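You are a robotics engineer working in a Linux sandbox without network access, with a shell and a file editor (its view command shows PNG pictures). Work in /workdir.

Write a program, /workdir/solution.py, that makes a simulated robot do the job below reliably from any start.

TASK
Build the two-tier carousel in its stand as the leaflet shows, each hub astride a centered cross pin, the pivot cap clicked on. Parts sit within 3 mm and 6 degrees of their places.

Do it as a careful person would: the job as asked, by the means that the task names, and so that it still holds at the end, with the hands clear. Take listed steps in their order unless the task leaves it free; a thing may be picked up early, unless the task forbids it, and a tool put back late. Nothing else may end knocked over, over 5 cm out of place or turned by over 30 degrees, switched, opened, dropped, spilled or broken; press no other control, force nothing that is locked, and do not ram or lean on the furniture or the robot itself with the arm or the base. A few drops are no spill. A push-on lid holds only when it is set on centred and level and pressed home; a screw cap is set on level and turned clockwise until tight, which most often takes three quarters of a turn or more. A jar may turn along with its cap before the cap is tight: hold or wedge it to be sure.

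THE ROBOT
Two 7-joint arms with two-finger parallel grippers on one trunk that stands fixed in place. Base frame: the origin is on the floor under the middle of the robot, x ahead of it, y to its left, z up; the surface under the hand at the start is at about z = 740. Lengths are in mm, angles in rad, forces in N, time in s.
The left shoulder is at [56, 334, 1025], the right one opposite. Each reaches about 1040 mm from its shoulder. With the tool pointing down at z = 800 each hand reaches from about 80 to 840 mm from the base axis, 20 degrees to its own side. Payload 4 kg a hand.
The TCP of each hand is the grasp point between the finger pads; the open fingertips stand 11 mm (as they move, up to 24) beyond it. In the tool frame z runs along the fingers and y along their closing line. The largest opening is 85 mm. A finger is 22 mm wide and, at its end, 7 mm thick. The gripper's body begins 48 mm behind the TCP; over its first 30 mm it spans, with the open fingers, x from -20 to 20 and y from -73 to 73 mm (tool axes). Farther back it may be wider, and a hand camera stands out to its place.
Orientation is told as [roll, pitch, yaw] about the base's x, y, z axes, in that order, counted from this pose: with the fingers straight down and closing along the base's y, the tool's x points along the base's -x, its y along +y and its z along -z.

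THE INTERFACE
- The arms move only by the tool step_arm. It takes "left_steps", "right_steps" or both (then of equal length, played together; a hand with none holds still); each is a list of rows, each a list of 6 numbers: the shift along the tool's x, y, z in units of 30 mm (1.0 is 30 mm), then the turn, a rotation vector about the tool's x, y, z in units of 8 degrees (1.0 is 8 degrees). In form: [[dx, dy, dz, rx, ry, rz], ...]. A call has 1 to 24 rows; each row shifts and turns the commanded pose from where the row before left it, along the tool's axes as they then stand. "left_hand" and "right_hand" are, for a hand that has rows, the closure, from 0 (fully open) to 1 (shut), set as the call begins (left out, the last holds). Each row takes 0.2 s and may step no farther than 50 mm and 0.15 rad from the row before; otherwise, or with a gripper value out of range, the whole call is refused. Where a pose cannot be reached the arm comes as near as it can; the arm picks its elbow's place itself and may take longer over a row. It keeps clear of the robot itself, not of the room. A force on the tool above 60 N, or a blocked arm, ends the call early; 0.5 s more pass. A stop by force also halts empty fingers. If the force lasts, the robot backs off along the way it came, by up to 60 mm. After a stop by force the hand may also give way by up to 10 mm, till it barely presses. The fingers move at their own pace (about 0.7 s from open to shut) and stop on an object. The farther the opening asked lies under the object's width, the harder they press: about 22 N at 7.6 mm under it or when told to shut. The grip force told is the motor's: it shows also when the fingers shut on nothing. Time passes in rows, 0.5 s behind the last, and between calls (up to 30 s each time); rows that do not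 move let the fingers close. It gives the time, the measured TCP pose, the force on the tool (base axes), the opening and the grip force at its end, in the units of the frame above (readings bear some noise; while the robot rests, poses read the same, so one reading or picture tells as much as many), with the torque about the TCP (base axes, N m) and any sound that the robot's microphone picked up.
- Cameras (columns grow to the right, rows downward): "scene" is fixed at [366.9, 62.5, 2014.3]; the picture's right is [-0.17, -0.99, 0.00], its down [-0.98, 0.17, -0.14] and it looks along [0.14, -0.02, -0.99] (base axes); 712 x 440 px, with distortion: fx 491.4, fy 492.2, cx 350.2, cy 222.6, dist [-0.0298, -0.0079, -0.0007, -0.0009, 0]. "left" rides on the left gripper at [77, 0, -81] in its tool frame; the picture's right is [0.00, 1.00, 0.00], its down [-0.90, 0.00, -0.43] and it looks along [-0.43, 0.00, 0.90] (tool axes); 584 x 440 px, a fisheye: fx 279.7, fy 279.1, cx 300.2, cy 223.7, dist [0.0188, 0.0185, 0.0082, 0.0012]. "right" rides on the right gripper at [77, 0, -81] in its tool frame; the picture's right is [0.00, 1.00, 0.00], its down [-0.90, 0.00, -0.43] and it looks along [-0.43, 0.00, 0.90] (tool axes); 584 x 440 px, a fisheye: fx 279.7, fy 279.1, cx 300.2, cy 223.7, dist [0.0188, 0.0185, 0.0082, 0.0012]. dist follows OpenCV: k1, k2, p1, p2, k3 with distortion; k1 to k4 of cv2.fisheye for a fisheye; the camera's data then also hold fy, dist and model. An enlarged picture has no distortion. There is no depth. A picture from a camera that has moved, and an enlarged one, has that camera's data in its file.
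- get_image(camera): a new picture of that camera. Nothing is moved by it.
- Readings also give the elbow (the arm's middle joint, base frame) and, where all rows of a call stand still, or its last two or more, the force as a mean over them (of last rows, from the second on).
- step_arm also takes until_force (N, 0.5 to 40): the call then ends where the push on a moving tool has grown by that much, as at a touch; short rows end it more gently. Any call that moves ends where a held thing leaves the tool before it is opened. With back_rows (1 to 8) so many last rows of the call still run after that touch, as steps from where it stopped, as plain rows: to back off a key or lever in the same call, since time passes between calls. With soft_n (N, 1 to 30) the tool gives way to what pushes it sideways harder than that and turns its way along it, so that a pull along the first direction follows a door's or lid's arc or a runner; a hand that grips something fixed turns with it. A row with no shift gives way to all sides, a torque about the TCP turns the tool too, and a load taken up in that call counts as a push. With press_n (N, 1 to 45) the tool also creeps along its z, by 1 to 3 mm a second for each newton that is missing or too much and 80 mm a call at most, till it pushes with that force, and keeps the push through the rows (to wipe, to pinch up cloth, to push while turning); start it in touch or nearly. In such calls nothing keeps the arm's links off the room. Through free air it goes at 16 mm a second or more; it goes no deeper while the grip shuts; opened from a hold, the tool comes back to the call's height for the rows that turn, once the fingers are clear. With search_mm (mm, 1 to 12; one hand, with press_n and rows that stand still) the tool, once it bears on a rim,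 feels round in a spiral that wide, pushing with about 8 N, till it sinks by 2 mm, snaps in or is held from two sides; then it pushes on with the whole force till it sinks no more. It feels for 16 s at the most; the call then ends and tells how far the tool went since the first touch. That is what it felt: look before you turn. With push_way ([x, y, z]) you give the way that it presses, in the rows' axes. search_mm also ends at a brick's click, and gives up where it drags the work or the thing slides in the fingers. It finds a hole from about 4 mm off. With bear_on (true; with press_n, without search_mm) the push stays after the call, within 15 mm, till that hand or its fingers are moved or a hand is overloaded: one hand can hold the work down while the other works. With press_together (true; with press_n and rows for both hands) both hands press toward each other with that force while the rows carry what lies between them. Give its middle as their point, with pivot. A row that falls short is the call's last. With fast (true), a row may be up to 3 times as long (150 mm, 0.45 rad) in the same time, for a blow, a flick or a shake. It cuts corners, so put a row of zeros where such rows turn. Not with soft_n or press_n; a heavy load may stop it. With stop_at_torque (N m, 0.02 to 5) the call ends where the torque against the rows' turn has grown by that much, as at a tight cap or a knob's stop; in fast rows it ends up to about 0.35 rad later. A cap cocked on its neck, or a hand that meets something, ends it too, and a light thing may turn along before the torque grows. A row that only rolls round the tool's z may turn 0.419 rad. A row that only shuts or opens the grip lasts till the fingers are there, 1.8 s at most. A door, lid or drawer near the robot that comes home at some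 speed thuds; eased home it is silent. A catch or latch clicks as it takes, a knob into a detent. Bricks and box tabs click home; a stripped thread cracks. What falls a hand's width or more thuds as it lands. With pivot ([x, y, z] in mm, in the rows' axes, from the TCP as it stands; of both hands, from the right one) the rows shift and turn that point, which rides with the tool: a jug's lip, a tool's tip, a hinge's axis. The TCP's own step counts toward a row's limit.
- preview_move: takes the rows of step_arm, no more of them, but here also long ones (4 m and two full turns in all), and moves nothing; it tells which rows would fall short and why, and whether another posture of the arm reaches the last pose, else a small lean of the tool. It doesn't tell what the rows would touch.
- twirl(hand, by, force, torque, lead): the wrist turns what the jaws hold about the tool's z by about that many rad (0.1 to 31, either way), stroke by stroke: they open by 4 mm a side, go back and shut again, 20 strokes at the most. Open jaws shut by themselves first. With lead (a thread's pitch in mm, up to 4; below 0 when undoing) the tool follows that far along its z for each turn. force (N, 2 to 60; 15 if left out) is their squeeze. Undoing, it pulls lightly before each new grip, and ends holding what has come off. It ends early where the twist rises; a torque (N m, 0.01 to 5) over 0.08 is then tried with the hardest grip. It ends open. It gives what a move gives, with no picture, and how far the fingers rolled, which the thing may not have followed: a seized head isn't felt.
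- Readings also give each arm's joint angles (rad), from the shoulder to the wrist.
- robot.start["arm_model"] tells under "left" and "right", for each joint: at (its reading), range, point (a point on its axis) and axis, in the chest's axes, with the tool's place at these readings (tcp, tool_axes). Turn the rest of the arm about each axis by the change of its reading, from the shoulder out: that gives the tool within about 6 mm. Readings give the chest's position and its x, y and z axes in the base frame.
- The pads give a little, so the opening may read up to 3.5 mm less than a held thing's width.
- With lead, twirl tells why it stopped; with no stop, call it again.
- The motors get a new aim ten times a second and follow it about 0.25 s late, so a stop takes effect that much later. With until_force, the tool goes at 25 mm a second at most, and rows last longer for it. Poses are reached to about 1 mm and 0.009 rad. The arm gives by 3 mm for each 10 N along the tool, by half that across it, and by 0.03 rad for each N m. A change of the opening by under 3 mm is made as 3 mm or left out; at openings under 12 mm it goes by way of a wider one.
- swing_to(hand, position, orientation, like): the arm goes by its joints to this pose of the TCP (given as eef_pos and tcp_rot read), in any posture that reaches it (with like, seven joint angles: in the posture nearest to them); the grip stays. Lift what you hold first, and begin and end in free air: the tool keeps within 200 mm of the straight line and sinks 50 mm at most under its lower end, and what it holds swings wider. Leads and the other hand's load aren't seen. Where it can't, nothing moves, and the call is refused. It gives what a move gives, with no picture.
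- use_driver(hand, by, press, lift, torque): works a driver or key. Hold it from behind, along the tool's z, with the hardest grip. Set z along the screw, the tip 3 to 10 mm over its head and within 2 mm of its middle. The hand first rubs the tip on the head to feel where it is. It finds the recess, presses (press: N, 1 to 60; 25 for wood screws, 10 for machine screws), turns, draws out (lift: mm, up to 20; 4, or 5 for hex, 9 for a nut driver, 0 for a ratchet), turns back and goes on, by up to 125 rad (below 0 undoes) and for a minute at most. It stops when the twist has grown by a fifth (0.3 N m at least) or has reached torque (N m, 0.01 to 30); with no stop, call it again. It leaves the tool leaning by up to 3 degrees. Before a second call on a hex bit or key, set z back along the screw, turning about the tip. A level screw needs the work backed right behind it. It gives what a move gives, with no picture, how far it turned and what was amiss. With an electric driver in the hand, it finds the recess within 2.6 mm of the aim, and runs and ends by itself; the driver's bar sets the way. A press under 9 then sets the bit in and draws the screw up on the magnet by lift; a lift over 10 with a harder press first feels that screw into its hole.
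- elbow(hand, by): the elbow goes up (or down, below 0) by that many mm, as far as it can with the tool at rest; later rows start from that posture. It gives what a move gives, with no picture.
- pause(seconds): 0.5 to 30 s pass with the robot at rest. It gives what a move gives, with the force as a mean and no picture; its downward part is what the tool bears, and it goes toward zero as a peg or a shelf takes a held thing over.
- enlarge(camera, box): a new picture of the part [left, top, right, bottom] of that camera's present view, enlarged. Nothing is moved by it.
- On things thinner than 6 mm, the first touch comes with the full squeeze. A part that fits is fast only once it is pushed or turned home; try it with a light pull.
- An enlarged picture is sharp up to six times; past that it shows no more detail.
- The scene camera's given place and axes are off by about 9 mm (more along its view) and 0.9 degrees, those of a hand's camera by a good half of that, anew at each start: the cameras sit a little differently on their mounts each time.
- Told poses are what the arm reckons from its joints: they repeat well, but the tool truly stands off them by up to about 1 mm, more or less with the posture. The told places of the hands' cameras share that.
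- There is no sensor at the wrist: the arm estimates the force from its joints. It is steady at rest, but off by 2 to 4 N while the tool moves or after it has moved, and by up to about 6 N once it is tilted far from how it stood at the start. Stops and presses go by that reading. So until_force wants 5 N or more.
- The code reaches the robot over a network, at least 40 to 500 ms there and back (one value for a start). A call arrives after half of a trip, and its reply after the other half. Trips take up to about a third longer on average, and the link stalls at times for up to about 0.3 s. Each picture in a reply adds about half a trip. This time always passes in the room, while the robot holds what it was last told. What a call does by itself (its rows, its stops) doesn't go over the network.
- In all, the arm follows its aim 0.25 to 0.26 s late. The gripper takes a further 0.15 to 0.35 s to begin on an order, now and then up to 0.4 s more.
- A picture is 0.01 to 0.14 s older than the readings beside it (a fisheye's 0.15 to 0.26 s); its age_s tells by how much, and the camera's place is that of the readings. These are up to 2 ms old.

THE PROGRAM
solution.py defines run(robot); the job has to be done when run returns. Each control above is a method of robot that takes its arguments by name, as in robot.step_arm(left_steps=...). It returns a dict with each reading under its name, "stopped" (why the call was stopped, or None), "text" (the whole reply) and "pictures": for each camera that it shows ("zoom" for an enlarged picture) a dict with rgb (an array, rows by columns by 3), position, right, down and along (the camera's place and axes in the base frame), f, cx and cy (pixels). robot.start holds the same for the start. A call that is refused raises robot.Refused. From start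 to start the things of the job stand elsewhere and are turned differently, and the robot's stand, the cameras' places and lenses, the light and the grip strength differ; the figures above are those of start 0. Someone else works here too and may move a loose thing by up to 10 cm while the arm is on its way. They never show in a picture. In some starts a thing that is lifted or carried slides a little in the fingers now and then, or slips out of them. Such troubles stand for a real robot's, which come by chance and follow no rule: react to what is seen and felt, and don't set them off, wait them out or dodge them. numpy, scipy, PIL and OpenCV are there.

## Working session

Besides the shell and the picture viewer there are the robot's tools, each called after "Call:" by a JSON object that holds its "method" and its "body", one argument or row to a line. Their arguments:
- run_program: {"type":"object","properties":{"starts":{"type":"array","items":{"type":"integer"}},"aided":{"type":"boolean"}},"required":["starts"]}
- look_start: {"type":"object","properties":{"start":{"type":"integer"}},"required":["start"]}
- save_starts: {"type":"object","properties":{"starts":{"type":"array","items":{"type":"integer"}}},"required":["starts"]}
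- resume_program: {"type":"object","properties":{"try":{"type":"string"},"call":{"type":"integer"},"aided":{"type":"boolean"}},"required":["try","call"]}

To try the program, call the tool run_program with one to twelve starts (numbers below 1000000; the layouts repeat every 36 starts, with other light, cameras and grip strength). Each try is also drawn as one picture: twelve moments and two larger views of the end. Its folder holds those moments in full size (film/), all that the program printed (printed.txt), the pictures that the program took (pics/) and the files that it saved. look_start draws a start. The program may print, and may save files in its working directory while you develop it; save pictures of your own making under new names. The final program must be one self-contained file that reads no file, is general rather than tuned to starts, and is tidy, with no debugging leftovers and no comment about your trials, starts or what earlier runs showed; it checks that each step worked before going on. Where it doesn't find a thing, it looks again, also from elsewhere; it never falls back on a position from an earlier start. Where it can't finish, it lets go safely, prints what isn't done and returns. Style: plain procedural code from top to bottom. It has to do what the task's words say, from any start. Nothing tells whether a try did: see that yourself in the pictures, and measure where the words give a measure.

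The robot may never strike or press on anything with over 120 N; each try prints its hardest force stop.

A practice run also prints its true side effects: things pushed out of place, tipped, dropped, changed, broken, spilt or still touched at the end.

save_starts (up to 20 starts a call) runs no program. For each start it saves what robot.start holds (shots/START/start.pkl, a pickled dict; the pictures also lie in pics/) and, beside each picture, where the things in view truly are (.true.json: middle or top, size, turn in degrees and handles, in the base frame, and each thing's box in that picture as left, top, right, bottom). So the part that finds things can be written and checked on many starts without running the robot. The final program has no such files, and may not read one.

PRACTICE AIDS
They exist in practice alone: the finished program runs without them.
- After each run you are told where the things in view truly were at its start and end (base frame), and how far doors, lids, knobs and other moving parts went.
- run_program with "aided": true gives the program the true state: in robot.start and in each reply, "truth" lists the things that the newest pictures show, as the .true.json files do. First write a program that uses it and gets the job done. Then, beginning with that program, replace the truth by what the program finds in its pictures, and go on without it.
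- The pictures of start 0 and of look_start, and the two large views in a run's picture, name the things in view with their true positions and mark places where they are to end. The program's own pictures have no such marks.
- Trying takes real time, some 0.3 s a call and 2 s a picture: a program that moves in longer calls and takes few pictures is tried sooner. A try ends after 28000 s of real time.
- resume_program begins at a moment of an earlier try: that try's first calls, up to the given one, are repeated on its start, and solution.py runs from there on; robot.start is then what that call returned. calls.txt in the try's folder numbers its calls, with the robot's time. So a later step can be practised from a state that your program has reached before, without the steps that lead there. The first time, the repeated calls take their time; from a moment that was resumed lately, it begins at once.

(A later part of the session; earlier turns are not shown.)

```bash
cd /workdir && ls -la . src dev runs | head -100
```

```text
.:
total 72
drwxr-xr-x  8 agent agent  4096 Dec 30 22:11 .
drwxr-xr-x 22 root  root   4096 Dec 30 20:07 ..
drwxr-xr-x  2 agent agent  4096 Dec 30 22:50 dev
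drwxr-xr-x  2 agent agent  4096 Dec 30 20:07 pics
drwxr-xr-x 20 agent agent  4096 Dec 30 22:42 runs
drwxr-xr-x 22 agent agent  4096 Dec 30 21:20 shots
-rw-r--r--  1 agent agent 32931 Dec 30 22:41 solution.py
drwxr-xr-x  2 agent agent  4096 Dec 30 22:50 src
drwxr-xr-x  3 agent agent  4096 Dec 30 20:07 start0

dev:
total 101572
drwxr-xr-x 2 agent agent     4096 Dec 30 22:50 .
drwxr-xr-x 8 agent agent     4096 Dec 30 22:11 ..
-rw-r--r-- 1 agent agent      426 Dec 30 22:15 build.py
-rw-r--r-- 1 agent agent     2234 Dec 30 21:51 cal.py
-rw-r--r-- 1 agent agent     2918 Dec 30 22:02 cal2.py
-rw-r--r-- 1 agent agent     1390 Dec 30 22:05 cal3.py
-rw-r--r-- 1 agent agent     1597 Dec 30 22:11 dims.py
-rw-r--r-- 1 agent agent     1656 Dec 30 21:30 dv.py
-rw-r--r-- 1 agent agent     2312 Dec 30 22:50 env.py
-rw-r--r-- 1 agent agent      578 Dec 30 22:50 fits.py
-rw-r--r-- 1 agent agent     2534 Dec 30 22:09 ft.py
-rw-r--r-- 1 agent agent     5518 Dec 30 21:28 lib0.py
-rw-r--r-- 1 agent agent     3185 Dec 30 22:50 log.py
-rw-r--r-- 1 agent agent  3976747 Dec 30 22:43 m.png
-rw-r--r-- 1 agent agent  1670032 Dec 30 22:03 m2.png
-rw-r--r-- 1 agent agent     1120 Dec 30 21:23 mont.py
-rw-r--r-- 1 agent agent      231 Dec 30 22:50 r_a.py
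-rw-r--r-- 1 agent agent      629 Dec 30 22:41 r_survey.py
-rw-r--r-- 1 agent agent 53232650 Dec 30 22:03 views19.pkl
-rw-r--r-- 1 agent agent 45055140 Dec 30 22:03 views19b.pkl

runs:
total 80
drwxr-xr-x 20 agent agent 4096 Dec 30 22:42 .
drwxr-xr-x  8 agent agent 4096 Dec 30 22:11 ..
drwxr-xr-x  3 agent agent 4096 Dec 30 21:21 002_start1
drwxr-xr-x  4 agent agent 4096 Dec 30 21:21 003_start0
drwxr-xr-x  4 agent agent 4096 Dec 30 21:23 004_start0
drwxr-xr-x  4 agent agent 4096 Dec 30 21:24 005_start0
drwxr-xr-x  4 agent agent 4096 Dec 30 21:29 006_start0
drwxr-xr-x  4 agent agent 4096 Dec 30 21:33 007_start19
drwxr-xr-x  4 agent agent 4096 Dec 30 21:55 008_start19
drwxr-xr-x  4 agent agent 4096 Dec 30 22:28 009_start13
drwxr-xr-x  4 agent agent 4096 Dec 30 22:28 009_start6
drwxr-xr-x  4 agent agent 4096 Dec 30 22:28 009_start8
drwxr-xr-x  4 agent agent 4096 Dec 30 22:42 010_start11
drwxr-xr-x  4 agent agent 4096 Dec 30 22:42 010_start12
drwxr-xr-x  4 agent agent 4096 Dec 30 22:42 010_start13
drwxr-xr-x  4 agent agent 4096 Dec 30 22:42 010_start16
drwxr-xr-x  4 agent agent 4096 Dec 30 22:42 010_start2
drwxr-xr-x  4 agent agent 4096 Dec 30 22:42 010_start6
drwxr-xr-x  4 agent agent 4096 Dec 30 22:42 010_start8
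drwxr-xr-x  4 agent agent 4096 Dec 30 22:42 010_start9

src:
total 60
drwxr-xr-x 2 agent agent  4096 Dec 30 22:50 .
drwxr-xr-x 8 agent agent  4096 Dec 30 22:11 ..
-rw-r--r-- 1 agent agent  7246 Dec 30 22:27 a_base.py
-rw-r--r-- 1 agent agent  7912 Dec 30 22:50 b_vision.py
-rw-r--r-- 1 agent agent 11877 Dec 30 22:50 c_arms.py
-rw-r--r-- 1 agent agent 10073 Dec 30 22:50 d_find.py
-rw-r--r-- 1 agent agent 10355 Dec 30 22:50 e_handle.py
```

```bash
cd /workdir && cat src/a_base.py src/b_vision.py
```

```text
"""Builds the two-tier corner carousel as its leaflet shows.

Lengths are in mm and angles in rad. A pose is a 4 x 4 matrix in the base frame. Every part is
found with the hand cameras, which are calibrated first, by fitting a model of its edges.
"""
import math
from functools import lru_cache, reduce
from itertools import combinations, product

import cv2
import numpy as np
from numpy.linalg import inv, norm
from scipy.optimize import least_squares
from scipy.sparse.csgraph import dijkstra
from scipy.spatial import cKDTree
from scipy.spatial.transform import Rotation

# ---------------------------------------------------------------- poses

QUARTER = math.pi / 2


def shift(x=0.0, y=0.0, z=0.0):
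    pose = np.eye(4)
    pose[:3, 3] = x, y, z
    return pose


def turn(x=0.0, y=0.0, z=0.0):
    pose = np.eye(4)
    pose[:3, :3] = Rotation.from_rotvec([x, y, z]).as_matrix()
    return pose


def nudge(six):
    return shift(*six[:3]) @ turn(*six[3:])


def gap(a, b):
    """Shift and turn from pose a to pose b, in the axes of a."""
    d = inv(a) @ b
    return np.r_[d[:3, 3], Rotation.from_matrix(d[:3, :3]).as_rotvec()]


def carry(pose, points):
    return np.asarray(points, float) @ pose[:3, :3].T + pose[:3, 3]


def unit(v):
    return v / np.maximum(norm(v, axis=-1, keepdims=True), 1e-9)


def heading(pose):
    return math.atan2(pose[1, 0], pose[0, 0])


def lean(tilt):
    """The fingers point down and, by tilt, ahead along x; the camera trails behind them."""
    return turn(y=-tilt) @ np.diag([-1.0, 1.0, -1.0, 1.0])


# ---------------------------------------------------------------- the parts

TABLE_Z, FOAM_Z, SOCKET_Z = 740.0, 760.0, 796.0
FOOT, POLE_TOP, POLE_R, HOLES = 44.0, 279.0, 9.5, (39.0, 187.5)
HUB_FLANGE, HUB_TOP, TRAY_FLOOR, TRAY_TOP, SLOT_R = 16.0, 36.0, 3.0, 26.0, 79.4
SAMPLES = 7


def pieces(curve, length, size):
    """Cuts a curve, given over 0..1, into short runs of sample points."""
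    count = max(1, round(length / size))
    return curve((np.arange(count)[:, None] + np.linspace(0.05, 0.95, SAMPLES)) / count)


def line(a, b, outward=(0, 0, 0), fillet=0.0, size=7.0):
    """A straight edge; a rounded one lies a little inside the sharp corner."""
    a, b, outward = np.array(a, float), np.array(b, float), unit(np.array(outward, float))
    trim = unit(b - a) * fillet
    a, b = a + trim - 0.414 * fillet * outward, b - trim - 0.414 * fillet * outward
    return [(run, outward, fillet) for run in pieces(lambda t: a + t[..., None] * (b - a), norm(b - a), size)]


def loop(curve, length, size):
    runs = pieces(lambda t: np.stack(np.broadcast_arrays(*curve(2 * math.pi * t)), -1), length, size)
    return [(run, np.zeros(3), 0.0) for run in runs]


def ring(radius, z, size=7.0):
    return loop(lambda a: (radius * np.cos(a), radius * np.sin(a), z), 6.3 * radius, min(size, 0.6 * radius))


def fourfold(edges):
    turns = [turn(z=k * QUARTER) for k in range(4)]
    return [(carry(t, run), carry(t, outward), fillet) for t in turns for run, outward, fillet in edges]


def block(low, high, fillet, size=7.0):
    edges = []
    for axis in range(3):
        for first, second in ((0, 0), (0, 1), (1, 0), (1, 1)):
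            side = np.roll([0.5, first, second], axis)
            a = np.where(side == 1, high, low).astype(float)
            b = np.where(side == 0, low, high).astype(float)
            edges += line(a, b, 2 * side - 1, fillet, size)
    return edges


def square_hole(half, z, fillet):
    return fourfold(line((half, -half, z), (half, half, z), (-1, 0, 1), fillet))


def cross_hole(z, side):
    return loop(lambda a: (side * np.sqrt(POLE_R ** 2 - (3.2 * np.cos(a)) ** 2), 3.2 * np.cos(a), z + 3.2 * np.sin(a)), 20, 1.7)


def solid(boxes=(), tubes=()):
    """A body of boxes (low corner, high corner) and of tubes round z (inner radius, outer radius, from, to)."""
    return dict(boxes=boxes, tubes=tubes, size=max(norm(np.abs(box).max(0)) for box in [*boxes, *[[t[1:]] for t in tubes]]))


def distance(shape, pose, points):
    """How far the points lie outside a body."""
    x, y, z = np.moveaxis(carry(inv(pose), points), -1, 0)
    radius = np.hypot(x, y)
    sides = [(a[0] - x, x - b[0], a[1] - y, y - b[1], a[2] - z, z - b[2]) for a, b in shape["boxes"]]
    sides += [((inner or -outer) - radius, radius - outer, bottom - z, z - top) for inner, outer, bottom, top in shape["tubes"]]
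    return reduce(np.minimum, [reduce(np.maximum, side) for side in sides])


def skin(shape, pitch):
    """Points all over a body."""
    def spaced(a, b):
        return np.linspace(a, b, math.ceil((b - a) / pitch) + 1)
    points = [(x, y, z) for a, b in shape["boxes"] for x, y, z in product(*map(spaced, a, b))
              if x in (a[0], b[0]) or y in (a[1], b[1]) or z in (a[2], b[2])]
    for inner, outer, bottom, top in shape["tubes"]:
        points += [(r * math.cos(s / r), r * math.sin(s / r), z)
                   for r in spaced(inner or outer, outer) for s in spaced(0, 6 * r) for z in spaced(bottom, top)]
    return np.array(points)


def model(edges, barrels=(), boxes=(), tubes=()):
    """A body with its edges. A barrel (radius, from, to) is a full tube that shows two side lines."""
    runs, outward, fillet = (np.array(column) for column in zip(*edges))
    shape = solid(boxes, [*tubes, *[(0, *barrel) for barrel in barrels]])
    return dict(shape, runs=runs, outward=outward, fillet=fillet, barrels=barrels, skin=skin(shape, 16))


SOCKET_BOX = ((-20, -20, -20), (20, 20, 0))
FOOT_BOX = ((-6.7, -6.7, -FOOT), (6.7, 6.7, 0))
HUB_BOX = ((-15, -15, HUB_FLANGE), (15, 15, HUB_TOP))
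BOSS_BOX = ((-21.7, -21.7, TRAY_FLOOR), (21.7, 21.7, 24))
PLATE_BOX = ((-56.5, -2.5, -25), (56.5, 2.5, 25))
RIB_BOXES = [((x0, y - 1.5, TRAY_FLOOR), (x1, y + 1.5, top))
             for x0, x1, top in ((21.7, 30.7, 24), (128, 137, TRAY_TOP)) for y in (-4.3, 4.3)]
MODELS = {
    "socket": model(block(*SOCKET_BOX, 1.0) + square_hole(7.0, 0, 1.0), boxes=[SOCKET_BOX, ((-90, -90, -56), (90, 90, -20))]),
    "pole": model(block(*FOOT_BOX, 1.0) + ring(POLE_R, 0, 3) + ring(POLE_R - 1.5, POLE_TOP, 3) + ring(POLE_R, POLE_TOP - 1.5, 3)
                  + [e for z in HOLES for side in (-1, 1) for e in cross_hole(z, side)],
                  barrels=[(POLE_R, 0, POLE_TOP - 1.5)], boxes=[FOOT_BOX]),
    "pin": model(ring(2, -33) + ring(2, 33) + ring(3, -31) + ring(3, 31), barrels=[(3, -31, 31)]),
    "hub": model(block(*HUB_BOX, 1.0) + ring(9.9, HUB_TOP) + ring(28, HUB_FLANGE) + ring(28, 6),
                 barrels=[(28, 6, HUB_FLANGE)], boxes=[HUB_BOX]),
    "tray": model(block(*BOSS_BOX, 1.0) + square_hole(15.35, 24, 1.0) + ring(140, TRAY_TOP, 14) + ring(137, TRAY_TOP, 14)
                  + fourfold([e for box in RIB_BOXES for e in block(*box, 1.0, 9) if norm(e[0][-1] - e[0][0]) > 3]),
                  boxes=[BOSS_BOX], tubes=[(137, 140, 0, TRAY_TOP), (15, 140, 0, TRAY_FLOOR)]),
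    "partition": model(block(*PLATE_BOX, 1.0), boxes=[PLATE_BOX]),
    "collar": model(ring(29, 0) + ring(29, 4) + ring(16, 4) + ring(16, 18) + ring(10.8, 18), barrels=[(29, 0, 4), (16, 4, 18)]),
    "cap": model(ring(13.5, 0) + ring(13.5, 18) + ring(4.5, 18) + ring(4.5, 29) + ring(3.5, 30),
                 barrels=[(13.5, 0, 18), (4.5, 18, 29)]),
}


# ---------------------------------------------------------------- fitting a part to pictures

MOUNT = np.array([[0, -0.9028, -0.43, 77], [1, 0, 0, 0], [0, -0.43, 0.9028, -81], [0, 0, 0, 1]])
mount_error = {}


def camera_pose(view):
    return view["tool"] @ MOUNT @ nudge(mount_error[view["hand"]])


def project(view, points):
    """Pixels of the points, and their depths."""
    local = carry(inv(camera_pose(view)), points)
    depth = np.maximum(local[..., 2], 1.0)
    return local[..., :2] / depth[..., None] * view["f"] + view["centre"], depth


def sample(image, pixels):
    pixels = pixels.astype(np.float32)
    return cv2.remap(image, pixels[..., 0], pixels[..., 1], cv2.INTER_LINEAR, borderMode=cv2.BORDER_REPLICATE)


def in_picture(view, pixels):
    return np.all((pixels > 2) & (pixels < np.array(view["image"].shape[1::-1]) - 3), axis=-1)


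def fingertip(width):
    """How far the fingertips stand beyond the TCP."""
    return 24.3 - 13.3 * ((width - 6) / 79) ** 2


def gripper_shape(width):
    tip, half, span = fingertip(width), width / 2, 64 + width / 8.5
    finger = [((-11, half, tip - 6), (11, half + 7, tip)), ((-11, half, tip - 39), (11, half + 14, tip - 6))]
    mirrored = [((a[0], -b[1], a[2]), (b[0], -a[1], b[2])) for a, b in finger]
    return solid(finger + mirrored + [((-20, -half - 30, -55), (20, half + 30, tip - 39)), ((-20, -span, -105), (20, span, -50))])


@lru_cache(None)
def hand_skin(width):
    behind = solid([((-53, -15, -117), (-29, 15, -79)), ((0, -48, -166), (76, 48, -128))], [(0, 38, -128, -95)])
    camera = product(((62, -88), (73, -83), (84, -78), (90, -90), (96, -101), (75, -111)), (-13, 0, 13))
    return np.vstack([skin(gripper_shape(width), 15), skin(behind, 17), [(x, y, z) for (x, z), y in camera]])


def hidden(shape, pose, eye, points, margin):
    """Which of the points a body, grown by the margin, hides from the eye."""
    steps = np.cumsum(np.linspace(0.8, 3.0, 110))
    rays = points[..., None, :] + unit(eye - points)[..., None, :] * steps[:, None]
    return np.any((distance(shape, pose, rays) < margin) & (steps < norm(eye - points, axis=-1)[..., None]), axis=-1)


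def visible_edges(kind, pose, view, others):
    """Runs of edge points of a part that this view should show, in the base frame."""
    shape, eye = MODELS[kind], camera_pose(view)[:3, 3]
    local_eye = carry(inv(pose), eye)
    runs, outward = shape["runs"], shape["outward"]
    along, sight = unit(runs[:, -1] - runs[:, 0]), local_eye - runs[:, SAMPLES // 2]
    sight = unit(sight - along * np.sum(sight * along, 1, keepdims=True))
    facing = np.sum(outward * sight, 1, keepdims=True)
    rim = np.where(facing < 0.707, unit(outward - facing * sight) - outward, 0)
    runs = (runs + (shape["fillet"][:, None] * rim)[:, None])[facing[:, 0] > -0.7]
    for radius, bottom, top in shape["barrels"]:
        half = math.acos(min(1.0, radius / max(norm(local_eye[:2]), 1e-6)))
        for angle in math.atan2(local_eye[1], local_eye[0]) + np.array([-half, half]):
            x, y = radius * math.cos(angle), radius * math.sin(angle)
            runs = np.concatenate([runs, [edge[0] for edge in line((x, y, bottom), (x, y, top))]])
    runs = carry(pose, runs)
    pixels, depth = project(view, runs)
    shown = norm(pixels[:, -1] - pixels[:, 0], axis=1) * depth[:, 0] / view["f"] / norm(runs[:, -1] - runs[:, 0], axis=1)
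    runs = runs[np.all(in_picture(view, pixels), 1) & (shown > 0.2) & (runs[:, SAMPLES // 2, 2] > view["floor"])]
    blockers = [(shape, pose, -0.5), (gripper_shape(view["width"]), view["tool"], 1.0)]
    for blocker, where, margin in blockers + [(MODELS[name], where, 0.5) for name, where in [*others, *view["load"]]]:
        runs = runs[~np.any(hidden(blocker, where, eye, runs[:, [0, -1]], margin), 1)]
    return runs


def edge_candidates(view, runs, basis, reach):
    """For each run: how a nudge in the basis moves it across itself, and the clearest image edges beside it (mm)."""
    pixels, depth = project(view, runs)
    scale = view["f"] / depth[:, SAMPLES // 2]
    across = unit(np.gradient(pixels, axis=1))[..., ::-1] * [1, -1]
    middle = carry(inv(basis), runs[:, SAMPLES // 2])
    jacobian = np.stack([np.sum((project(view, carry(basis @ nudge(step), middle))[0] - pixels[:, SAMPLES // 2])
                                * across[:, SAMPLES // 2], 1) for step in np.eye(6) * 1e-4], 1) / 1e-4 / scale[:, None]
    blur = max(1.1, np.median(scale) * max(0.15, reach / 30))
    pitch = blur / np.median(scale) / 1.5
    offsets = np.arange(-math.ceil(reach / pitch) - 2, math.ceil(reach / pitch) + 3) * pitch
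    grid = pixels[:, :, None] + across[:, :, None] * (offsets * scale[:, None, None])[..., None]
    colour = sample(cv2.GaussianBlur(view["image"], (0, 0), blur), grid.reshape(-1, len(offsets), 2))
    slope = 3.75 * np.gradient(colour.reshape(*grid.shape[:3], 3), axis=2)
    contrast = np.sqrt(np.mean(slope.mean(1) ** 2, -1))
    clarity = contrast ** 2 / (contrast ** 2 + 0.7 * slope.var(1).mean(-1) + 0.04 ** 2)
    before, here, after = contrast[:, :-2], contrast[:, 1:-1], contrast[:, 2:]
    usable = (here > before) & (here >= after) & in_picture(view, grid[:, SAMPLES // 2, 1:-1])
    strength = np.where(usable, clarity[:, 1:-1] * (0.7 + 0.3 * here / (here + 0.15)), 0)
    place = offsets[1:-1] + pitch * np.clip(0.5 * (before - after) / np.minimum(before - 2 * here + after, -1e-9), -0.5, 0.5)
    best = np.argsort(-strength, axis=1)[:, :6]
    return jacobian, np.take_along_axis(place, best, 1), np.take_along_axis(strength, best, 1)


def fit(kind, guess, views, spread, basis=None, others=()):
    """The pose of a part that best explains the views, and the share of its edges that are seen there.

    spread says how far the guess may be off along and about the axes of the basis, which is the part itself if none is given.
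    """
    basis = guess if basis is None else basis
    spread, local, x = np.array(spread, float), inv(basis) @ guess, np.zeros(6)
    random = np.random.default_rng(0)
    finest = max(0.25, 0.6 * min(project(view, guess[:3, 3])[1] / view["f"] for view in views))
    start = float(np.clip(max(spread[:3].max(), 25 * spread[3:].max()) / 2, 2 * finest, 4.0))
    for stage, tolerance in enumerate(np.geomspace(start, finest, 4)):
        here = basis @ nudge(x)
        reach = max(1.5, 6 * tolerance)
        found = [(view, visible_edges(kind, here @ local, view, others)) for view in views]
        found = [edge_candidates(view, runs, here, reach) for view, runs in found if len(runs)]
        if sum(len(f[0]) for f in found) < 6:
            return guess, 0.0
        jacobian, place, strength = (np.concatenate(column) for column in zip(*found))
        jacobian, start_at = jacobian * spread, x / spread

        def agreement(steps):
            miss = (steps @ jacobian.T)[..., None].astype(np.float32) - place.astype(np.float32)
            return strength * np.exp(-0.5 * (miss / tolerance) ** 2)

        def best_of(steps):
            return steps[np.argmax(agreement(steps).max(-1).sum(-1) - 0.3 * np.sum((start_at + steps) ** 2, -1))]

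        step = best_of(np.vstack([np.zeros(6), random.normal(0, tolerance / start, (600 if stage == 0 else 150, 6))]))
        for direction in np.linalg.svd(jacobian, full_matrices=False)[2]:
            span = min(2.5, reach / max(np.abs(jacobian @ direction).max(), 1e-6))
            step = best_of(step + np.linspace(-span, span, 31)[:, None] * direction)
        for _ in range(8):
            match = agreement(step)
            weight = match.max(1) / (2 * tolerance) ** 2
            target = place[np.arange(len(place)), match.argmax(1)]
            step = np.linalg.solve(jacobian.T * weight @ jacobian + np.eye(6), jacobian.T @ (weight * target) - start_at)
        x = gap(basis, here @ nudge(step * spread))
    return basis @ nudge(x) @ local, float(np.mean(agreement(step).max(1)))
```

```bash
cd /workdir && cat src/c_arms.py src/d_find.py
```

```text
# ---------------------------------------------------------------- talking to the robot

HANDS = ("right", "left")
ROW_UNITS = np.array([30.0] * 3 + [math.radians(8)] * 3)
session, now, aim, opening = {}, {}, {}, {}
parts, held = {}, {}


class Trouble(Exception):
    """A step did not go as it should."""


def kind_of(name):
    return name.split()[0]


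def other_hand(hand):
    return HANDS[hand == "right"]


def call(control, **arguments):
    now.update(getattr(session["robot"], control)(**arguments))
    session["at rest"] = control in ("pause", "enlarge")
    return now["stopped"]


def rest():
    if not session["at rest"]:
        call("pause", seconds=0.5)


def tool(hand):
    pose = shift(*now[hand + "_eef_pos"])
    pose[:3, :3] = Rotation.from_euler("xyz", now[hand + "_tcp_rot"]).as_matrix()
    return pose @ lean(0)


def joints(hand):
    return np.array(now[hand + "_joint angles"], float)


def move(hand, goal, pace=25.0, **options):
    """Takes the tool straight to a pose, by at most pace mm a row. Returns why it stopped short, if it did."""
    way = gap(aim[hand], goal)
    count = max(1, math.ceil(norm(way[:3]) / pace), math.ceil(norm(way[3:]) / 0.1))
    poses = [aim[hand] @ nudge(way * k / count) for k in range(count + 1)]
    rows = [(gap(a, b) / ROW_UNITS).tolist() for a, b in zip(poses, poses[1:])]
    for first in range(0, count, 24):
        stopped = call("step_arm", **{hand + "_steps": rows[first:first + 24]}, **options)
        if stopped:
            aim[hand] = tool(hand)
            return stopped
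    aim[hand] = goal
    return None


def settle(hand, goal, watched=(0, 0, 0), within=0.35):
    """Takes the tool to a pose, and trims it until a point in the tool's frame is where it should be."""
    move(hand, goal, 10)
    for _ in range(4):
        rest()
        miss = carry(goal, watched) - carry(tool(hand), watched)
        if norm(miss) < within:
            break
        move(hand, shift(*(miss if norm(miss) > 1 else 0.7 * miss)) @ aim[hand])
    aim[hand] = shift(*(carry(tool(hand), watched) - carry(goal, watched))) @ goal


def grip(hand, width):
    opening[hand] = width
    call("step_arm", **{hand + "_steps": [[0.0] * 6], hand + "_hand": 1 - width / 85})


def look(hand, point, radius, floor=0.0):
    """An enlarged picture of the ball round a point; edges below the floor are taken as hidden."""
    rest()
    lens = session["lenses"][hand]
    ray = carry(inv(tool(hand) @ MOUNT @ nudge(mount_error[hand])), point)
    middle = [lens["cx"], lens["cy"]] + lens["f"] * math.atan2(norm(ray[:2]), ray[2]) * unit(ray[:2])
    half = np.clip(lens["f"] * math.atan(radius / norm(ray)), 48, 170)
    corner = np.clip(middle - half, 0, np.array(lens["rgb"].shape[1::-1]) - 2 * half)
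    call("enlarge", camera=hand, box=[int(v) for v in np.r_[corner, corner + 2 * half]])
    picture, where = now["pictures"]["zoom"], tool(hand)
    axes = np.transpose([picture["right"], picture["down"], picture["along"]])
    where[:3, :3] = Rotation.from_matrix(axes @ MOUNT[:3, :3].T).as_matrix()
    return dict(hand=hand, tool=where, width=now[hand + "_width"], f=picture["f"], centre=np.array([picture["cx"], picture["cy"]]),
                image=np.log(picture["rgb"].astype(np.float32) + 12), floor=floor,
                load=[(kind_of(held[hand][0]), where @ held[hand][1])] if hand in held else [])


# ---------------------------------------------------------------- planning the arms' ways

ARM_RADIUS = 52.0
TRUNK = solid([((-400, -120, 0), (0, 120, 2000)), ((0, -390, 0), (115, -275, 1060)), ((0, 275, 0), (115, 390, 1060))])
LEAFLET = solid([((0, -1000, 0), (500, 1000, 330))])
arms, furniture = {}, [(TRUNK, np.eye(4))]


def learn_arm(hand, start):
    told = start["arm_model"][hand]
    chest = shift(*start["chest position"])
    chest[:3, :3] = np.transpose(start["chest axes"])
    points, axes = carry(chest, told["point"]), unit(np.array(told["axis"]) @ chest[:3, :3].T)
    twists = np.zeros((7, 4, 4))
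    twists[:, :3, :3] = np.cross(np.eye(3), axes[:, None])
    twists[:, :3, 3] = np.cross(points, axes)
    end = shift(*told["tcp"])
    end[:3, :3] = Rotation.from_matrix(np.transpose(told["tool_axes"])).as_matrix()
    arms[hand] = dict(at=np.array(told["at"]), range=np.array(told["range"]), points=points, axes=axes, twists=twists, tool=chest @ end)


def forward(hand, q):
    """Tool poses, joint places and joint axes for a batch of joint angles."""
    arm = arms[hand]
    angle = (np.atleast_2d(q) - arm["at"])[..., None, None]
    frames = np.eye(4) + np.sin(angle) * arm["twists"] + (1 - np.cos(angle)) * (arm["twists"] @ arm["twists"])
    for joint in range(1, 7):
        frames[:, joint] = frames[:, joint - 1] @ frames[:, joint]
    points, axes = (np.einsum("njab,jb->nja", frames[..., :3, :3], arm[key]) for key in ("points", "axes"))
    return frames[:, -1] @ arm["tool"], points + frames[..., :3, 3], axes


def solve(hand, q, goals, rounds):
    """Joint angles near q for the goals, with the elbow up, and whether they reach them."""
    readiness = np.array([1, 1, 1, 1, 2, 2, 6])
    for _ in range(rounds):
        poses, points, axes = forward(hand, q)
        twist = Rotation.from_matrix(goals[:, :3, :3] @ poses[:, :3, :3].transpose(0, 2, 1)).as_rotvec()
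        error = np.c_[(goals[:, :3, 3] - poses[:, :3, 3]) / 300, twist]
        effect = np.concatenate([np.cross(axes, poses[:, None, :3, 3] - points) / 300, axes], 2)
        eased = effect * readiness[:, None]
        step = (eased @ np.linalg.solve(effect.transpose(0, 2, 1) @ eased + 2e-3 * np.eye(6), error[..., None]))[..., 0]
        q = q + step / np.maximum(1, 1.5 * np.abs(step).max(1, keepdims=True))
        q[:, [1, 3]] = np.maximum(q[:, [1, 3]], [-0.6, 0.05])
    return q, norm(error, axis=1) < 0.004


def arm_spine(points):
    """Points along the middle of the upper arm, the forearm and the wrist."""
    ends = np.stack([points[:, 2], points[:, 3], points[:, 5], points[:, 5] + 1.05 * (points[:, 6] - points[:, 5])], 1)
    share = np.linspace(0, 1, 8)[:, None, None]
    return (ends[:, None, :-1] * (1 - share) + ends[:, None, 1:] * share).reshape(len(points), -1, 3)


def clearance(hand, q, width, load=None, skip=(), floor=FOAM_Z):
    """For each posture, how near the arm, the hand and its load (name, pose in the hand) come to anything else."""
    poses, points, _ = forward(hand, q)
    body = hand_skin(width)
    if load:
        body = np.vstack([body, carry(load[1], MODELS[kind_of(load[0])]["skin"])])
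    spine = arm_spine(points)
    cloud = np.concatenate([spine, body @ poses[:, :3, :3].transpose(0, 2, 1) + poses[:, None, :3, 3]], 1)
    free = cloud[..., 2] - floor
    things = [(MODELS[kind_of(name)], pose) for name, pose in parts.items() if name not in skip]
    for shape, pose in furniture + things:
        near = np.abs(cloud - pose[:3, 3]).max(-1) < shape["size"] + 2 * ARM_RADIUS
        free[near] = np.minimum(free[near], distance(shape, pose, cloud[near]))
    other = other_hand(hand)
    if other not in skip:
        wrist = carry(tool(other), [(0, 0, -20), (0, 0, -75), (40, 0, -115)])
        other_spine = np.vstack([arm_spine(forward(other, joints(other))[1])[0], wrist])
        free = np.minimum(free, cKDTree(other_spine).query(cloud)[0] - 1.5 * ARM_RADIUS)
    free[:, :spine.shape[1]] -= ARM_RADIUS
    return free.min(1)


def postures(hand, ways, width, skip=(), floor=FOAM_Z):
    """For each way (tool poses passed in turn): the best posture to begin it in, and its ease, 0 if there is none."""
    ways, arm = np.array(ways), arms[hand]
    swivel = np.tile([-1.0, -0.5, 0, 0.5, 1.0], len(ways))
    goals = np.repeat(ways, 5, 0)
    wrist = goals[:, 0, :3, 3] - 309 * goals[:, 0, :3, 2] - arm["points"][1]
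    q = np.tile([0, 0.7, 0, 1.4, 0, 1.0, 0], (len(goals), 1))
    q[:, 0], q[:, 2] = arm["axes"][0, 2] * np.arctan2(wrist[:, 1], wrist[:, 0]) + swivel, 0.8 * swivel
    q = (solve(hand, q, goals[:, 0], 16)[0] + math.pi) % (2 * math.pi) - math.pi
    passed, margin = [], np.full(len(q), 0.4)
    for goal in goals.transpose(1, 0, 2, 3):
        q, reached = solve(hand, q, goal, 6)
        limits = np.minimum(q - arm["range"][:, 0], arm["range"][:, 1] - q).min(1)
        margin = np.min([margin, limits - 0.08, q[:, 3] - 0.3, np.abs(q[:, 5]) + 0.05, np.where(reached, 1, -1)], 0)
        passed.append(q)
    ease = np.maximum(margin / 0.4, 0)
    if ease.any():
        room = np.min([clearance(hand, q[ease > 0], width, None, (*skip, other_hand(hand)), floor) for q in passed], 0)
        ease[ease > 0] *= np.clip(room / 15, 0, 1) ** 0.5
    ease *= np.exp(-0.1 * np.abs(swivel) - 0.08 * np.abs(passed[0] - joints(hand)).max(1))
    best = ease.reshape(-1, 5).argmax(1) + 5 * np.arange(len(ways))
    return passed[0][best], ease[best]


def route(hand, goal):
    """Postures that lead to the goal posture by straight joint moves that touch nothing."""
    random = np.random.default_rng(0)
    ends = np.array([joints(hand), goal])
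    share = np.r_[np.repeat([0, 1], 4), random.uniform(0, 1, 60)][:, None]
    lift = np.r_[np.outer([50, 120, 220, 330] * 2, [0, 0, 1]), random.uniform([-160, -130, 0], [60, 130, 380], (60, 3))]
    between = ends[0] + share * (ends[1] - ends[0])
    poses = forward(hand, between)[0]
    poses[:, :3, 3] += lift
    nodes = np.vstack([ends, solve(hand, between, poses, 10)[0]])
    room = clearance(hand, nodes, opening[hand], held.get(hand))
    limits = arms[hand]["range"]
    usable = (room > 30) & np.all((nodes > limits[:, 0] + 0.05) & (nodes < limits[:, 1] - 0.05), 1) & (nodes[:, 3] > 0.3)
    usable[:2] = True
    nodes, room = nodes[usable], room[usable]
    apart = np.abs(nodes[:, None] - nodes)
    cost = 0.5 + apart.max(-1) + 0.3 * apart[..., :4].sum(-1)
    cleared = set()
    while True:
        before, path = dijkstra(cost, indices=1, return_predecessors=True)[1], [0]
        if before[0] < 0:
            raise Trouble("there is no free way for the %s arm" % hand)
        while path[-1] != 1:
            path.append(before[path[-1]])
        legs = [leg for leg in zip(path, path[1:]) if leg not in cleared]
        if not legs:
            return nodes[path[1:]]
        a, b = legs[0]
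        q = np.linspace(nodes[a], nodes[b], 4 + int(apart[a, b] @ [35, 35, 25, 25, 15, 15, 6]))
        places = forward(hand, q)[0][:, :3, 3]
        direct = norm(places - np.linspace(places[0], places[-1], len(q)), axis=1).max() < 150
        direct &= places[:, 2].min() > places[[0, -1], 2].min() - 35
        if direct and clearance(hand, q, opening[hand], held.get(hand)).min() > min(24, room[a] - 3, room[b] - 3):
            cleared.add((a, b))
        else:
            cost[a, b] = cost[b, a] = 0


def travel(hand, goal, posture):
    """Swings the arm to a tool pose, round whatever is in the way."""
    nodes = route(hand, posture)
    for q, pose in zip(nodes, [*forward(hand, nodes)[0][:-1], goal]):
        angles = Rotation.from_matrix((pose @ lean(0))[:3, :3]).as_euler("xyz")
        stopped = call("swing_to", hand=hand, position=pose[:3, 3].tolist(), orientation=angles.tolist(), like=q.tolist())
        aim[hand] = tool(hand) if stopped else pose
        if stopped:
            raise Trouble("the %s arm was stopped on its way: %s" % (hand, stopped))


def begin(hand, ways, liking=1.0):
    """Takes the tool to the start of the easiest of these ways, and returns that way."""
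    q, ease = postures(hand, ways, opening[hand])
    best = np.argmax(ease * liking)
    if ease[best] <= 0:
        raise Trouble("a place is out of the %s arm's reach" % hand)
    travel(hand, ways[best][0], q[best])
    return ways[best]


def park(hand):
    place = shift(300, 520 if hand == "left" else -520, 1080)
    if norm(tool(hand)[:3, 3] - place[:3, 3]) > 20:
        begin(hand, [[place @ turn(z=k * math.pi / 4) @ lean(0)] for k in range(8)])
# ---------------------------------------------------------------- finding the parts

def overlook(hand, point, height=310.0):
    """A picture from above of what lies round a point."""
    choices = [(turn(z=k * math.pi) @ way, math.exp(-2 * abs(tilt)))
               for k in range(2) for tilt in (0.0, 0.2, -0.2, 0.4, -0.4, 0.6, -0.6) for way in (turn(y=tilt), turn(x=tilt))]
    begin(hand, [[shift(*point) @ way @ lean(0) @ shift(z=-height)] for way, _ in choices], np.array([liking for _, liking in choices]))
    return look(hand, point, 300)


def level_grid(low, high, z, pitch):
    x, y = np.meshgrid(np.arange(low[0], high[0], pitch), np.arange(low[1], high[1], pitch))
    return np.dstack([x, y, np.full_like(x, z)])


def paleness(image):
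    """0 on the wood, about 0.4 on the foam and about 1 on the parts, whatever the shadows."""
    blue = cv2.GaussianBlur(image[..., 2] - image[..., 0], (0, 0), 1.0)
    return np.clip((blue - np.percentile(blue, 10)) / 0.45, 0, 1.4)


def speckle(image):
    grey = image.mean(-1)
    grain = np.abs(grey - cv2.GaussianBlur(grey, (0, 0), 2.0))
    return cv2.medianBlur(np.clip(grain * 3000, 0, 255).astype(np.uint8), 9) * (paleness(image) < 0.75) / np.float32(255)


def mosaic(views, grid, layer):
    """A map of what a layer of the pictures shows at the grid's points, mostly as seen from straight above."""
    total, weights = np.zeros(grid.shape[:2], np.float32), np.full(grid.shape[:2], 1e-12, np.float32)
    for view in views:
        pixels = project(view, grid)[0]
        past_fingers = pixels[..., 1] - view["centre"][1] < 0.17 * view["f"]
        weight = unit(camera_pose(view)[:3, 3] - grid)[..., 2] ** 40 * in_picture(view, pixels) * past_fingers
        total += weight * sample(layer(view["image"]), pixels)
        weights += weight
    return total / weights


def outlines(lying, views, low, high, count):
    """The poses, clearest first, at which the views show a pale patch as long and wide as these edge points."""
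    pitch = 1.5
    lowest, highest = lying.min(0), lying.max(0)
    middle, half = (lowest + highest) / 2, (highest - lowest)[:2] / 2
    grid = level_grid(low, high, middle[2], pitch)
    pale = mosaic(views, grid, paleness)
    size = pale.shape[::-1]
    side = int(math.hypot(*size))
    depth = np.clip(half, 3, 7)
    beyond = 1 + 0.12 * (highest - lowest)[2] + 3
    angles = np.arange(0, math.pi, np.clip(0.7 * (half.min() + 2) / half.max(), 0.05, 0.2))
    scores = []
    for angle in angles:
        onto = cv2.getRotationMatrix2D((size[0] / 2, size[1] / 2), math.degrees(angle), 1)
        onto[:, 2] += (side - np.array(size)) / 2
        turned, steps = cv2.warpAffine(pale, onto, (side, side), borderMode=cv2.BORDER_REPLICATE), []
        for axis in (0, 1):
            length = 2 * max(half[1 - axis] - 0.6 * half[axis], 0.4 * half[1 - axis], 1.5)
            strips = cv2.blur(turned, tuple(int(v / pitch) | 1 for v in np.roll([depth[axis], length], axis)))
            inner, outer = round((half[axis] - depth[axis] / 2 - 0.5) / pitch), round((half[axis] + beyond) / pitch)
            steps += [np.roll(strips, way * inner, 1 - axis) - np.roll(strips, way * outer, 1 - axis) for way in (1, -1)]
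        scores.append(cv2.warpAffine(reduce(np.minimum, steps) / 2 + sum(steps) / 8, onto, size, flags=cv2.WARP_INVERSE_MAP))
    best, found = np.max(scores, 0), []
    for _ in range(count):
        row, column = np.unravel_index(best.argmax(), best.shape)
        if best[row, column] < 0.12:
            break
        angle = angles[np.argmax([score[row, column] for score in scores])]
        found.append(shift(*grid[row, column, :2]) @ turn(z=angle) @ shift(*-middle[:2]))
        best[np.all(np.abs(carry(inv(found[-1]), grid) - middle)[..., :2] < half + 12, -1)] = 0
    return found


def sightings(kinds, resting, floor, views, low, high, count):
    """Up to count parts, of these like-sized kinds, that rest so (a pose at x = y = 0) between low and high and are not yet known.

    Each is told as its pose and its support for each of the kinds.
    """
    lying = carry(resting, MODELS[kinds[0]]["runs"].reshape(-1, 3))
    lying = lying[lying[:, 2] > floor - 1]
    found = []
    for place in outlines(lying, views, low, high, count + 12):
        middle = shift(*carry(place, (lying.min(0) + lying.max(0)) / 2))
        if len(found) == count or any(distance(MODELS[kind_of(name)], pose, middle[:3, 3]) < 6 for name, pose in parts.items()):
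            continue
        near = sorted(views, key=lambda view: norm(project(view, middle[:3, 3])[0] - 292))
        near = [dict(view, floor=floor) for view in near[:2]]
        fits = {}
        for kind in kinds:
            square = resting[2, 2] > 0.99 and kind in ("socket", "hub", "tray")
            spins = np.arange(0, QUARTER, 0.27) if square else (0,) if resting[2, 2] > 0.99 else (0, math.pi)
            guesses = [middle @ turn(z=spin) @ inv(middle) @ place @ resting for spin in spins]
            spread = [4, 4, 0.7, 0.005, 0.005, 0.15 if square else 0.04]
            best = max((fit(kind, guess, near[:1], spread, middle) for guess in guesses), key=lambda result: result[1])[0]
            fits[kind] = fit(kind, best, near, np.multiply(spread, 0.5), middle)
        if max(support for _, support in fits.values()) > 0.3:
            found.append(fits)
    return found


def calibrate(hand, spot):
    """Finds how a camera sits on its mount, from the speckles of the foam round a spot as several poses show them."""
    stops = [(0, 0, -95, 0, 0, 0.9), (0, 0, -95, 0, 0, 0), (0, 0, -95, 0, 0, -0.9), (0, 0, -200, 0, 0, -0.9), (0, 0, -200, 0, 0, 0.9),
             (-30, 50, -135, 0, 0, 0), (30, -50, -135, 0, 0, 0), (0, 0, -120, 0, 0.4, 0), (0, 0, -120, 0, -0.3, 0)]
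    outward = spot - arms[hand]["points"][1]
    above = [shift(*spot) @ turn(z=math.atan2(outward[1], outward[0])) @ lean(tilt) @ turn(z=math.pi) for tilt in (0.1, 0.3, 0.5)]
    views = []
    for pose in begin(hand, [[pose @ nudge(stop) for stop in stops] for pose in above], np.array([1, 0.8, 0.6])):
        move(hand, pose, 45)
        views.append(look(hand, spot, 0.5 * norm(pose[:3, 3] - spot) + 40))
    grid, sift, marks = level_grid(spot - 100, spot + 100, FOAM_Z, 0.4), cv2.SIFT_create(1500, contrastThreshold=0.02), []
    for view in views:
        grey = np.exp(sample(view["image"], project(view, grid)[0])).mean(-1)
        keys, codes = sift.detectAndCompute(np.clip(grey * 100 / np.median(grey), 0, 255).astype(np.uint8), None)
        points = grid[0, 0] + 0.4 * np.array([(*key.pt, 0) for key in keys])
        marks.append((points, project(view, points)[0], codes))
    pairs = []
    for i, j in combinations(range(len(views)), 2):
        found = cv2.BFMatcher().knnMatch(marks[i][2], marks[j][2], k=2)
        same = np.array([(a.queryIdx, a.trainIdx) for a, b in found if a.distance < 0.7 * b.distance], int).reshape(-1, 2)
        if len(same) >= 15:
            apart = marks[i][0][same[:, 0]] - marks[j][0][same[:, 1]]
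            same = same[norm(apart - np.median(apart, 0), axis=1) < 4]
        if len(same) >= 15:
            same = same[::max(1, len(same) // 80)]
            pairs.append((views[i], marks[i][1][same[:, 0]], views[j], marks[j][1][same[:, 1]]))
    if len(pairs) < 12:
        raise Trouble("the %s camera saw too little of the foam" % hand)

    def on_foam(view, pixels, z):
        camera = camera_pose(view)
        rays = np.c_[(pixels - view["centre"]) / view["f"], np.ones(len(pixels))] @ camera[:3, :3].T
        return (camera[:2, 3] + rays[:, :2] * (z - camera[2, 3]) / rays[:, 2:]).ravel()

    def mismatch(x):
        mount_error[hand] = x[:6]
        z = FOAM_Z + x[6]
        return np.concatenate([on_foam(a, in_a, z) - on_foam(b, in_b, z) for a, in_a, b, in_b in pairs] + [np.full(50, 0.3 * x[6])])

    mount_error[hand] = least_squares(mismatch, np.zeros(7), loss="soft_l1", f_scale=0.3, x_scale=[1, 1, 1] + [0.005] * 3 + [1]).x[:6]


TABLE_LOW, TABLE_HIGH = (170, -760), (900, 660)
SURVEY = {"left": ((400, 330), (720, 140), (720, 400)), "right": ((400, -130), (400, -480), (720, -480), (720, -150))}
LYING = turn(x=QUARTER)
STOCK = {"tray": (2, shift(z=TABLE_Z), TABLE_Z), "socket": (1, shift(z=SOCKET_Z), SOCKET_Z - 20),
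         "pole": (1, shift(z=781.5) @ LYING, FOAM_Z), "partition": (8, shift(z=771), FOAM_Z),
         "hub": (2, shift(z=FOAM_Z), FOAM_Z), "collar": (2, shift(z=FOAM_Z), FOAM_Z),
         "pin": (2, shift(z=775) @ LYING, FOAM_Z), "cap": (1, shift(z=FOAM_Z), FOAM_Z)}


def survey():
    """Looks the table over, calibrates both cameras on the foam mats and notes where the parts are."""
    views = []
    for hand, side in (("left", 1), ("right", -1)):
        park(other_hand(hand))
        own = [overlook(hand, np.array([x, y, FOAM_Z])) for x, y in SURVEY[hand]]
        grid = level_grid(TABLE_LOW, TABLE_HIGH, FOAM_Z, 3)
        foam = cv2.blur(mosaic(own, grid, speckle), (31, 61)) * (side * grid[..., 1] > 0)
        spot = grid[foam > 0.75 * foam.max()].mean(0)
        furniture[1:] = [(LEAFLET, shift(spot[0] + 85, 0, TABLE_Z) @ turn(y=0.47))]
        calibrate(hand, spot)
        views += own + [overlook(hand, spot, 280)]
    for kind, (count, resting, floor) in STOCK.items():
        if kind == "hub":
            discs = sightings(("hub", "collar"), resting, floor, views, TABLE_LOW, TABLE_HIGH, 4)
            discs.sort(key=lambda fits: fits["collar"][1] - fits["hub"][1])
        found = discs[:2] if kind == "hub" else discs[2:] if kind == "collar" else \
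            sightings((kind,), resting, floor, views, TABLE_LOW, TABLE_HIGH, count)
        poses = sorted((fits[kind][0] for fits in found), key=lambda pose: pose[0, 3] if kind == "pin" else -pose[1, 3])
        for number, pose in enumerate(poses, 1):
            parts[kind if count == 1 else "%s %d" % (kind, number)] = pose
    across = math.atan2(parts["pole"][0, 2], -parts["pole"][1, 2])
    for name in ("hub 1", "hub 2"):
        parts[name] = parts[name] @ turn(z=QUARTER * round((across - heading(parts[name])) / QUARTER))
```

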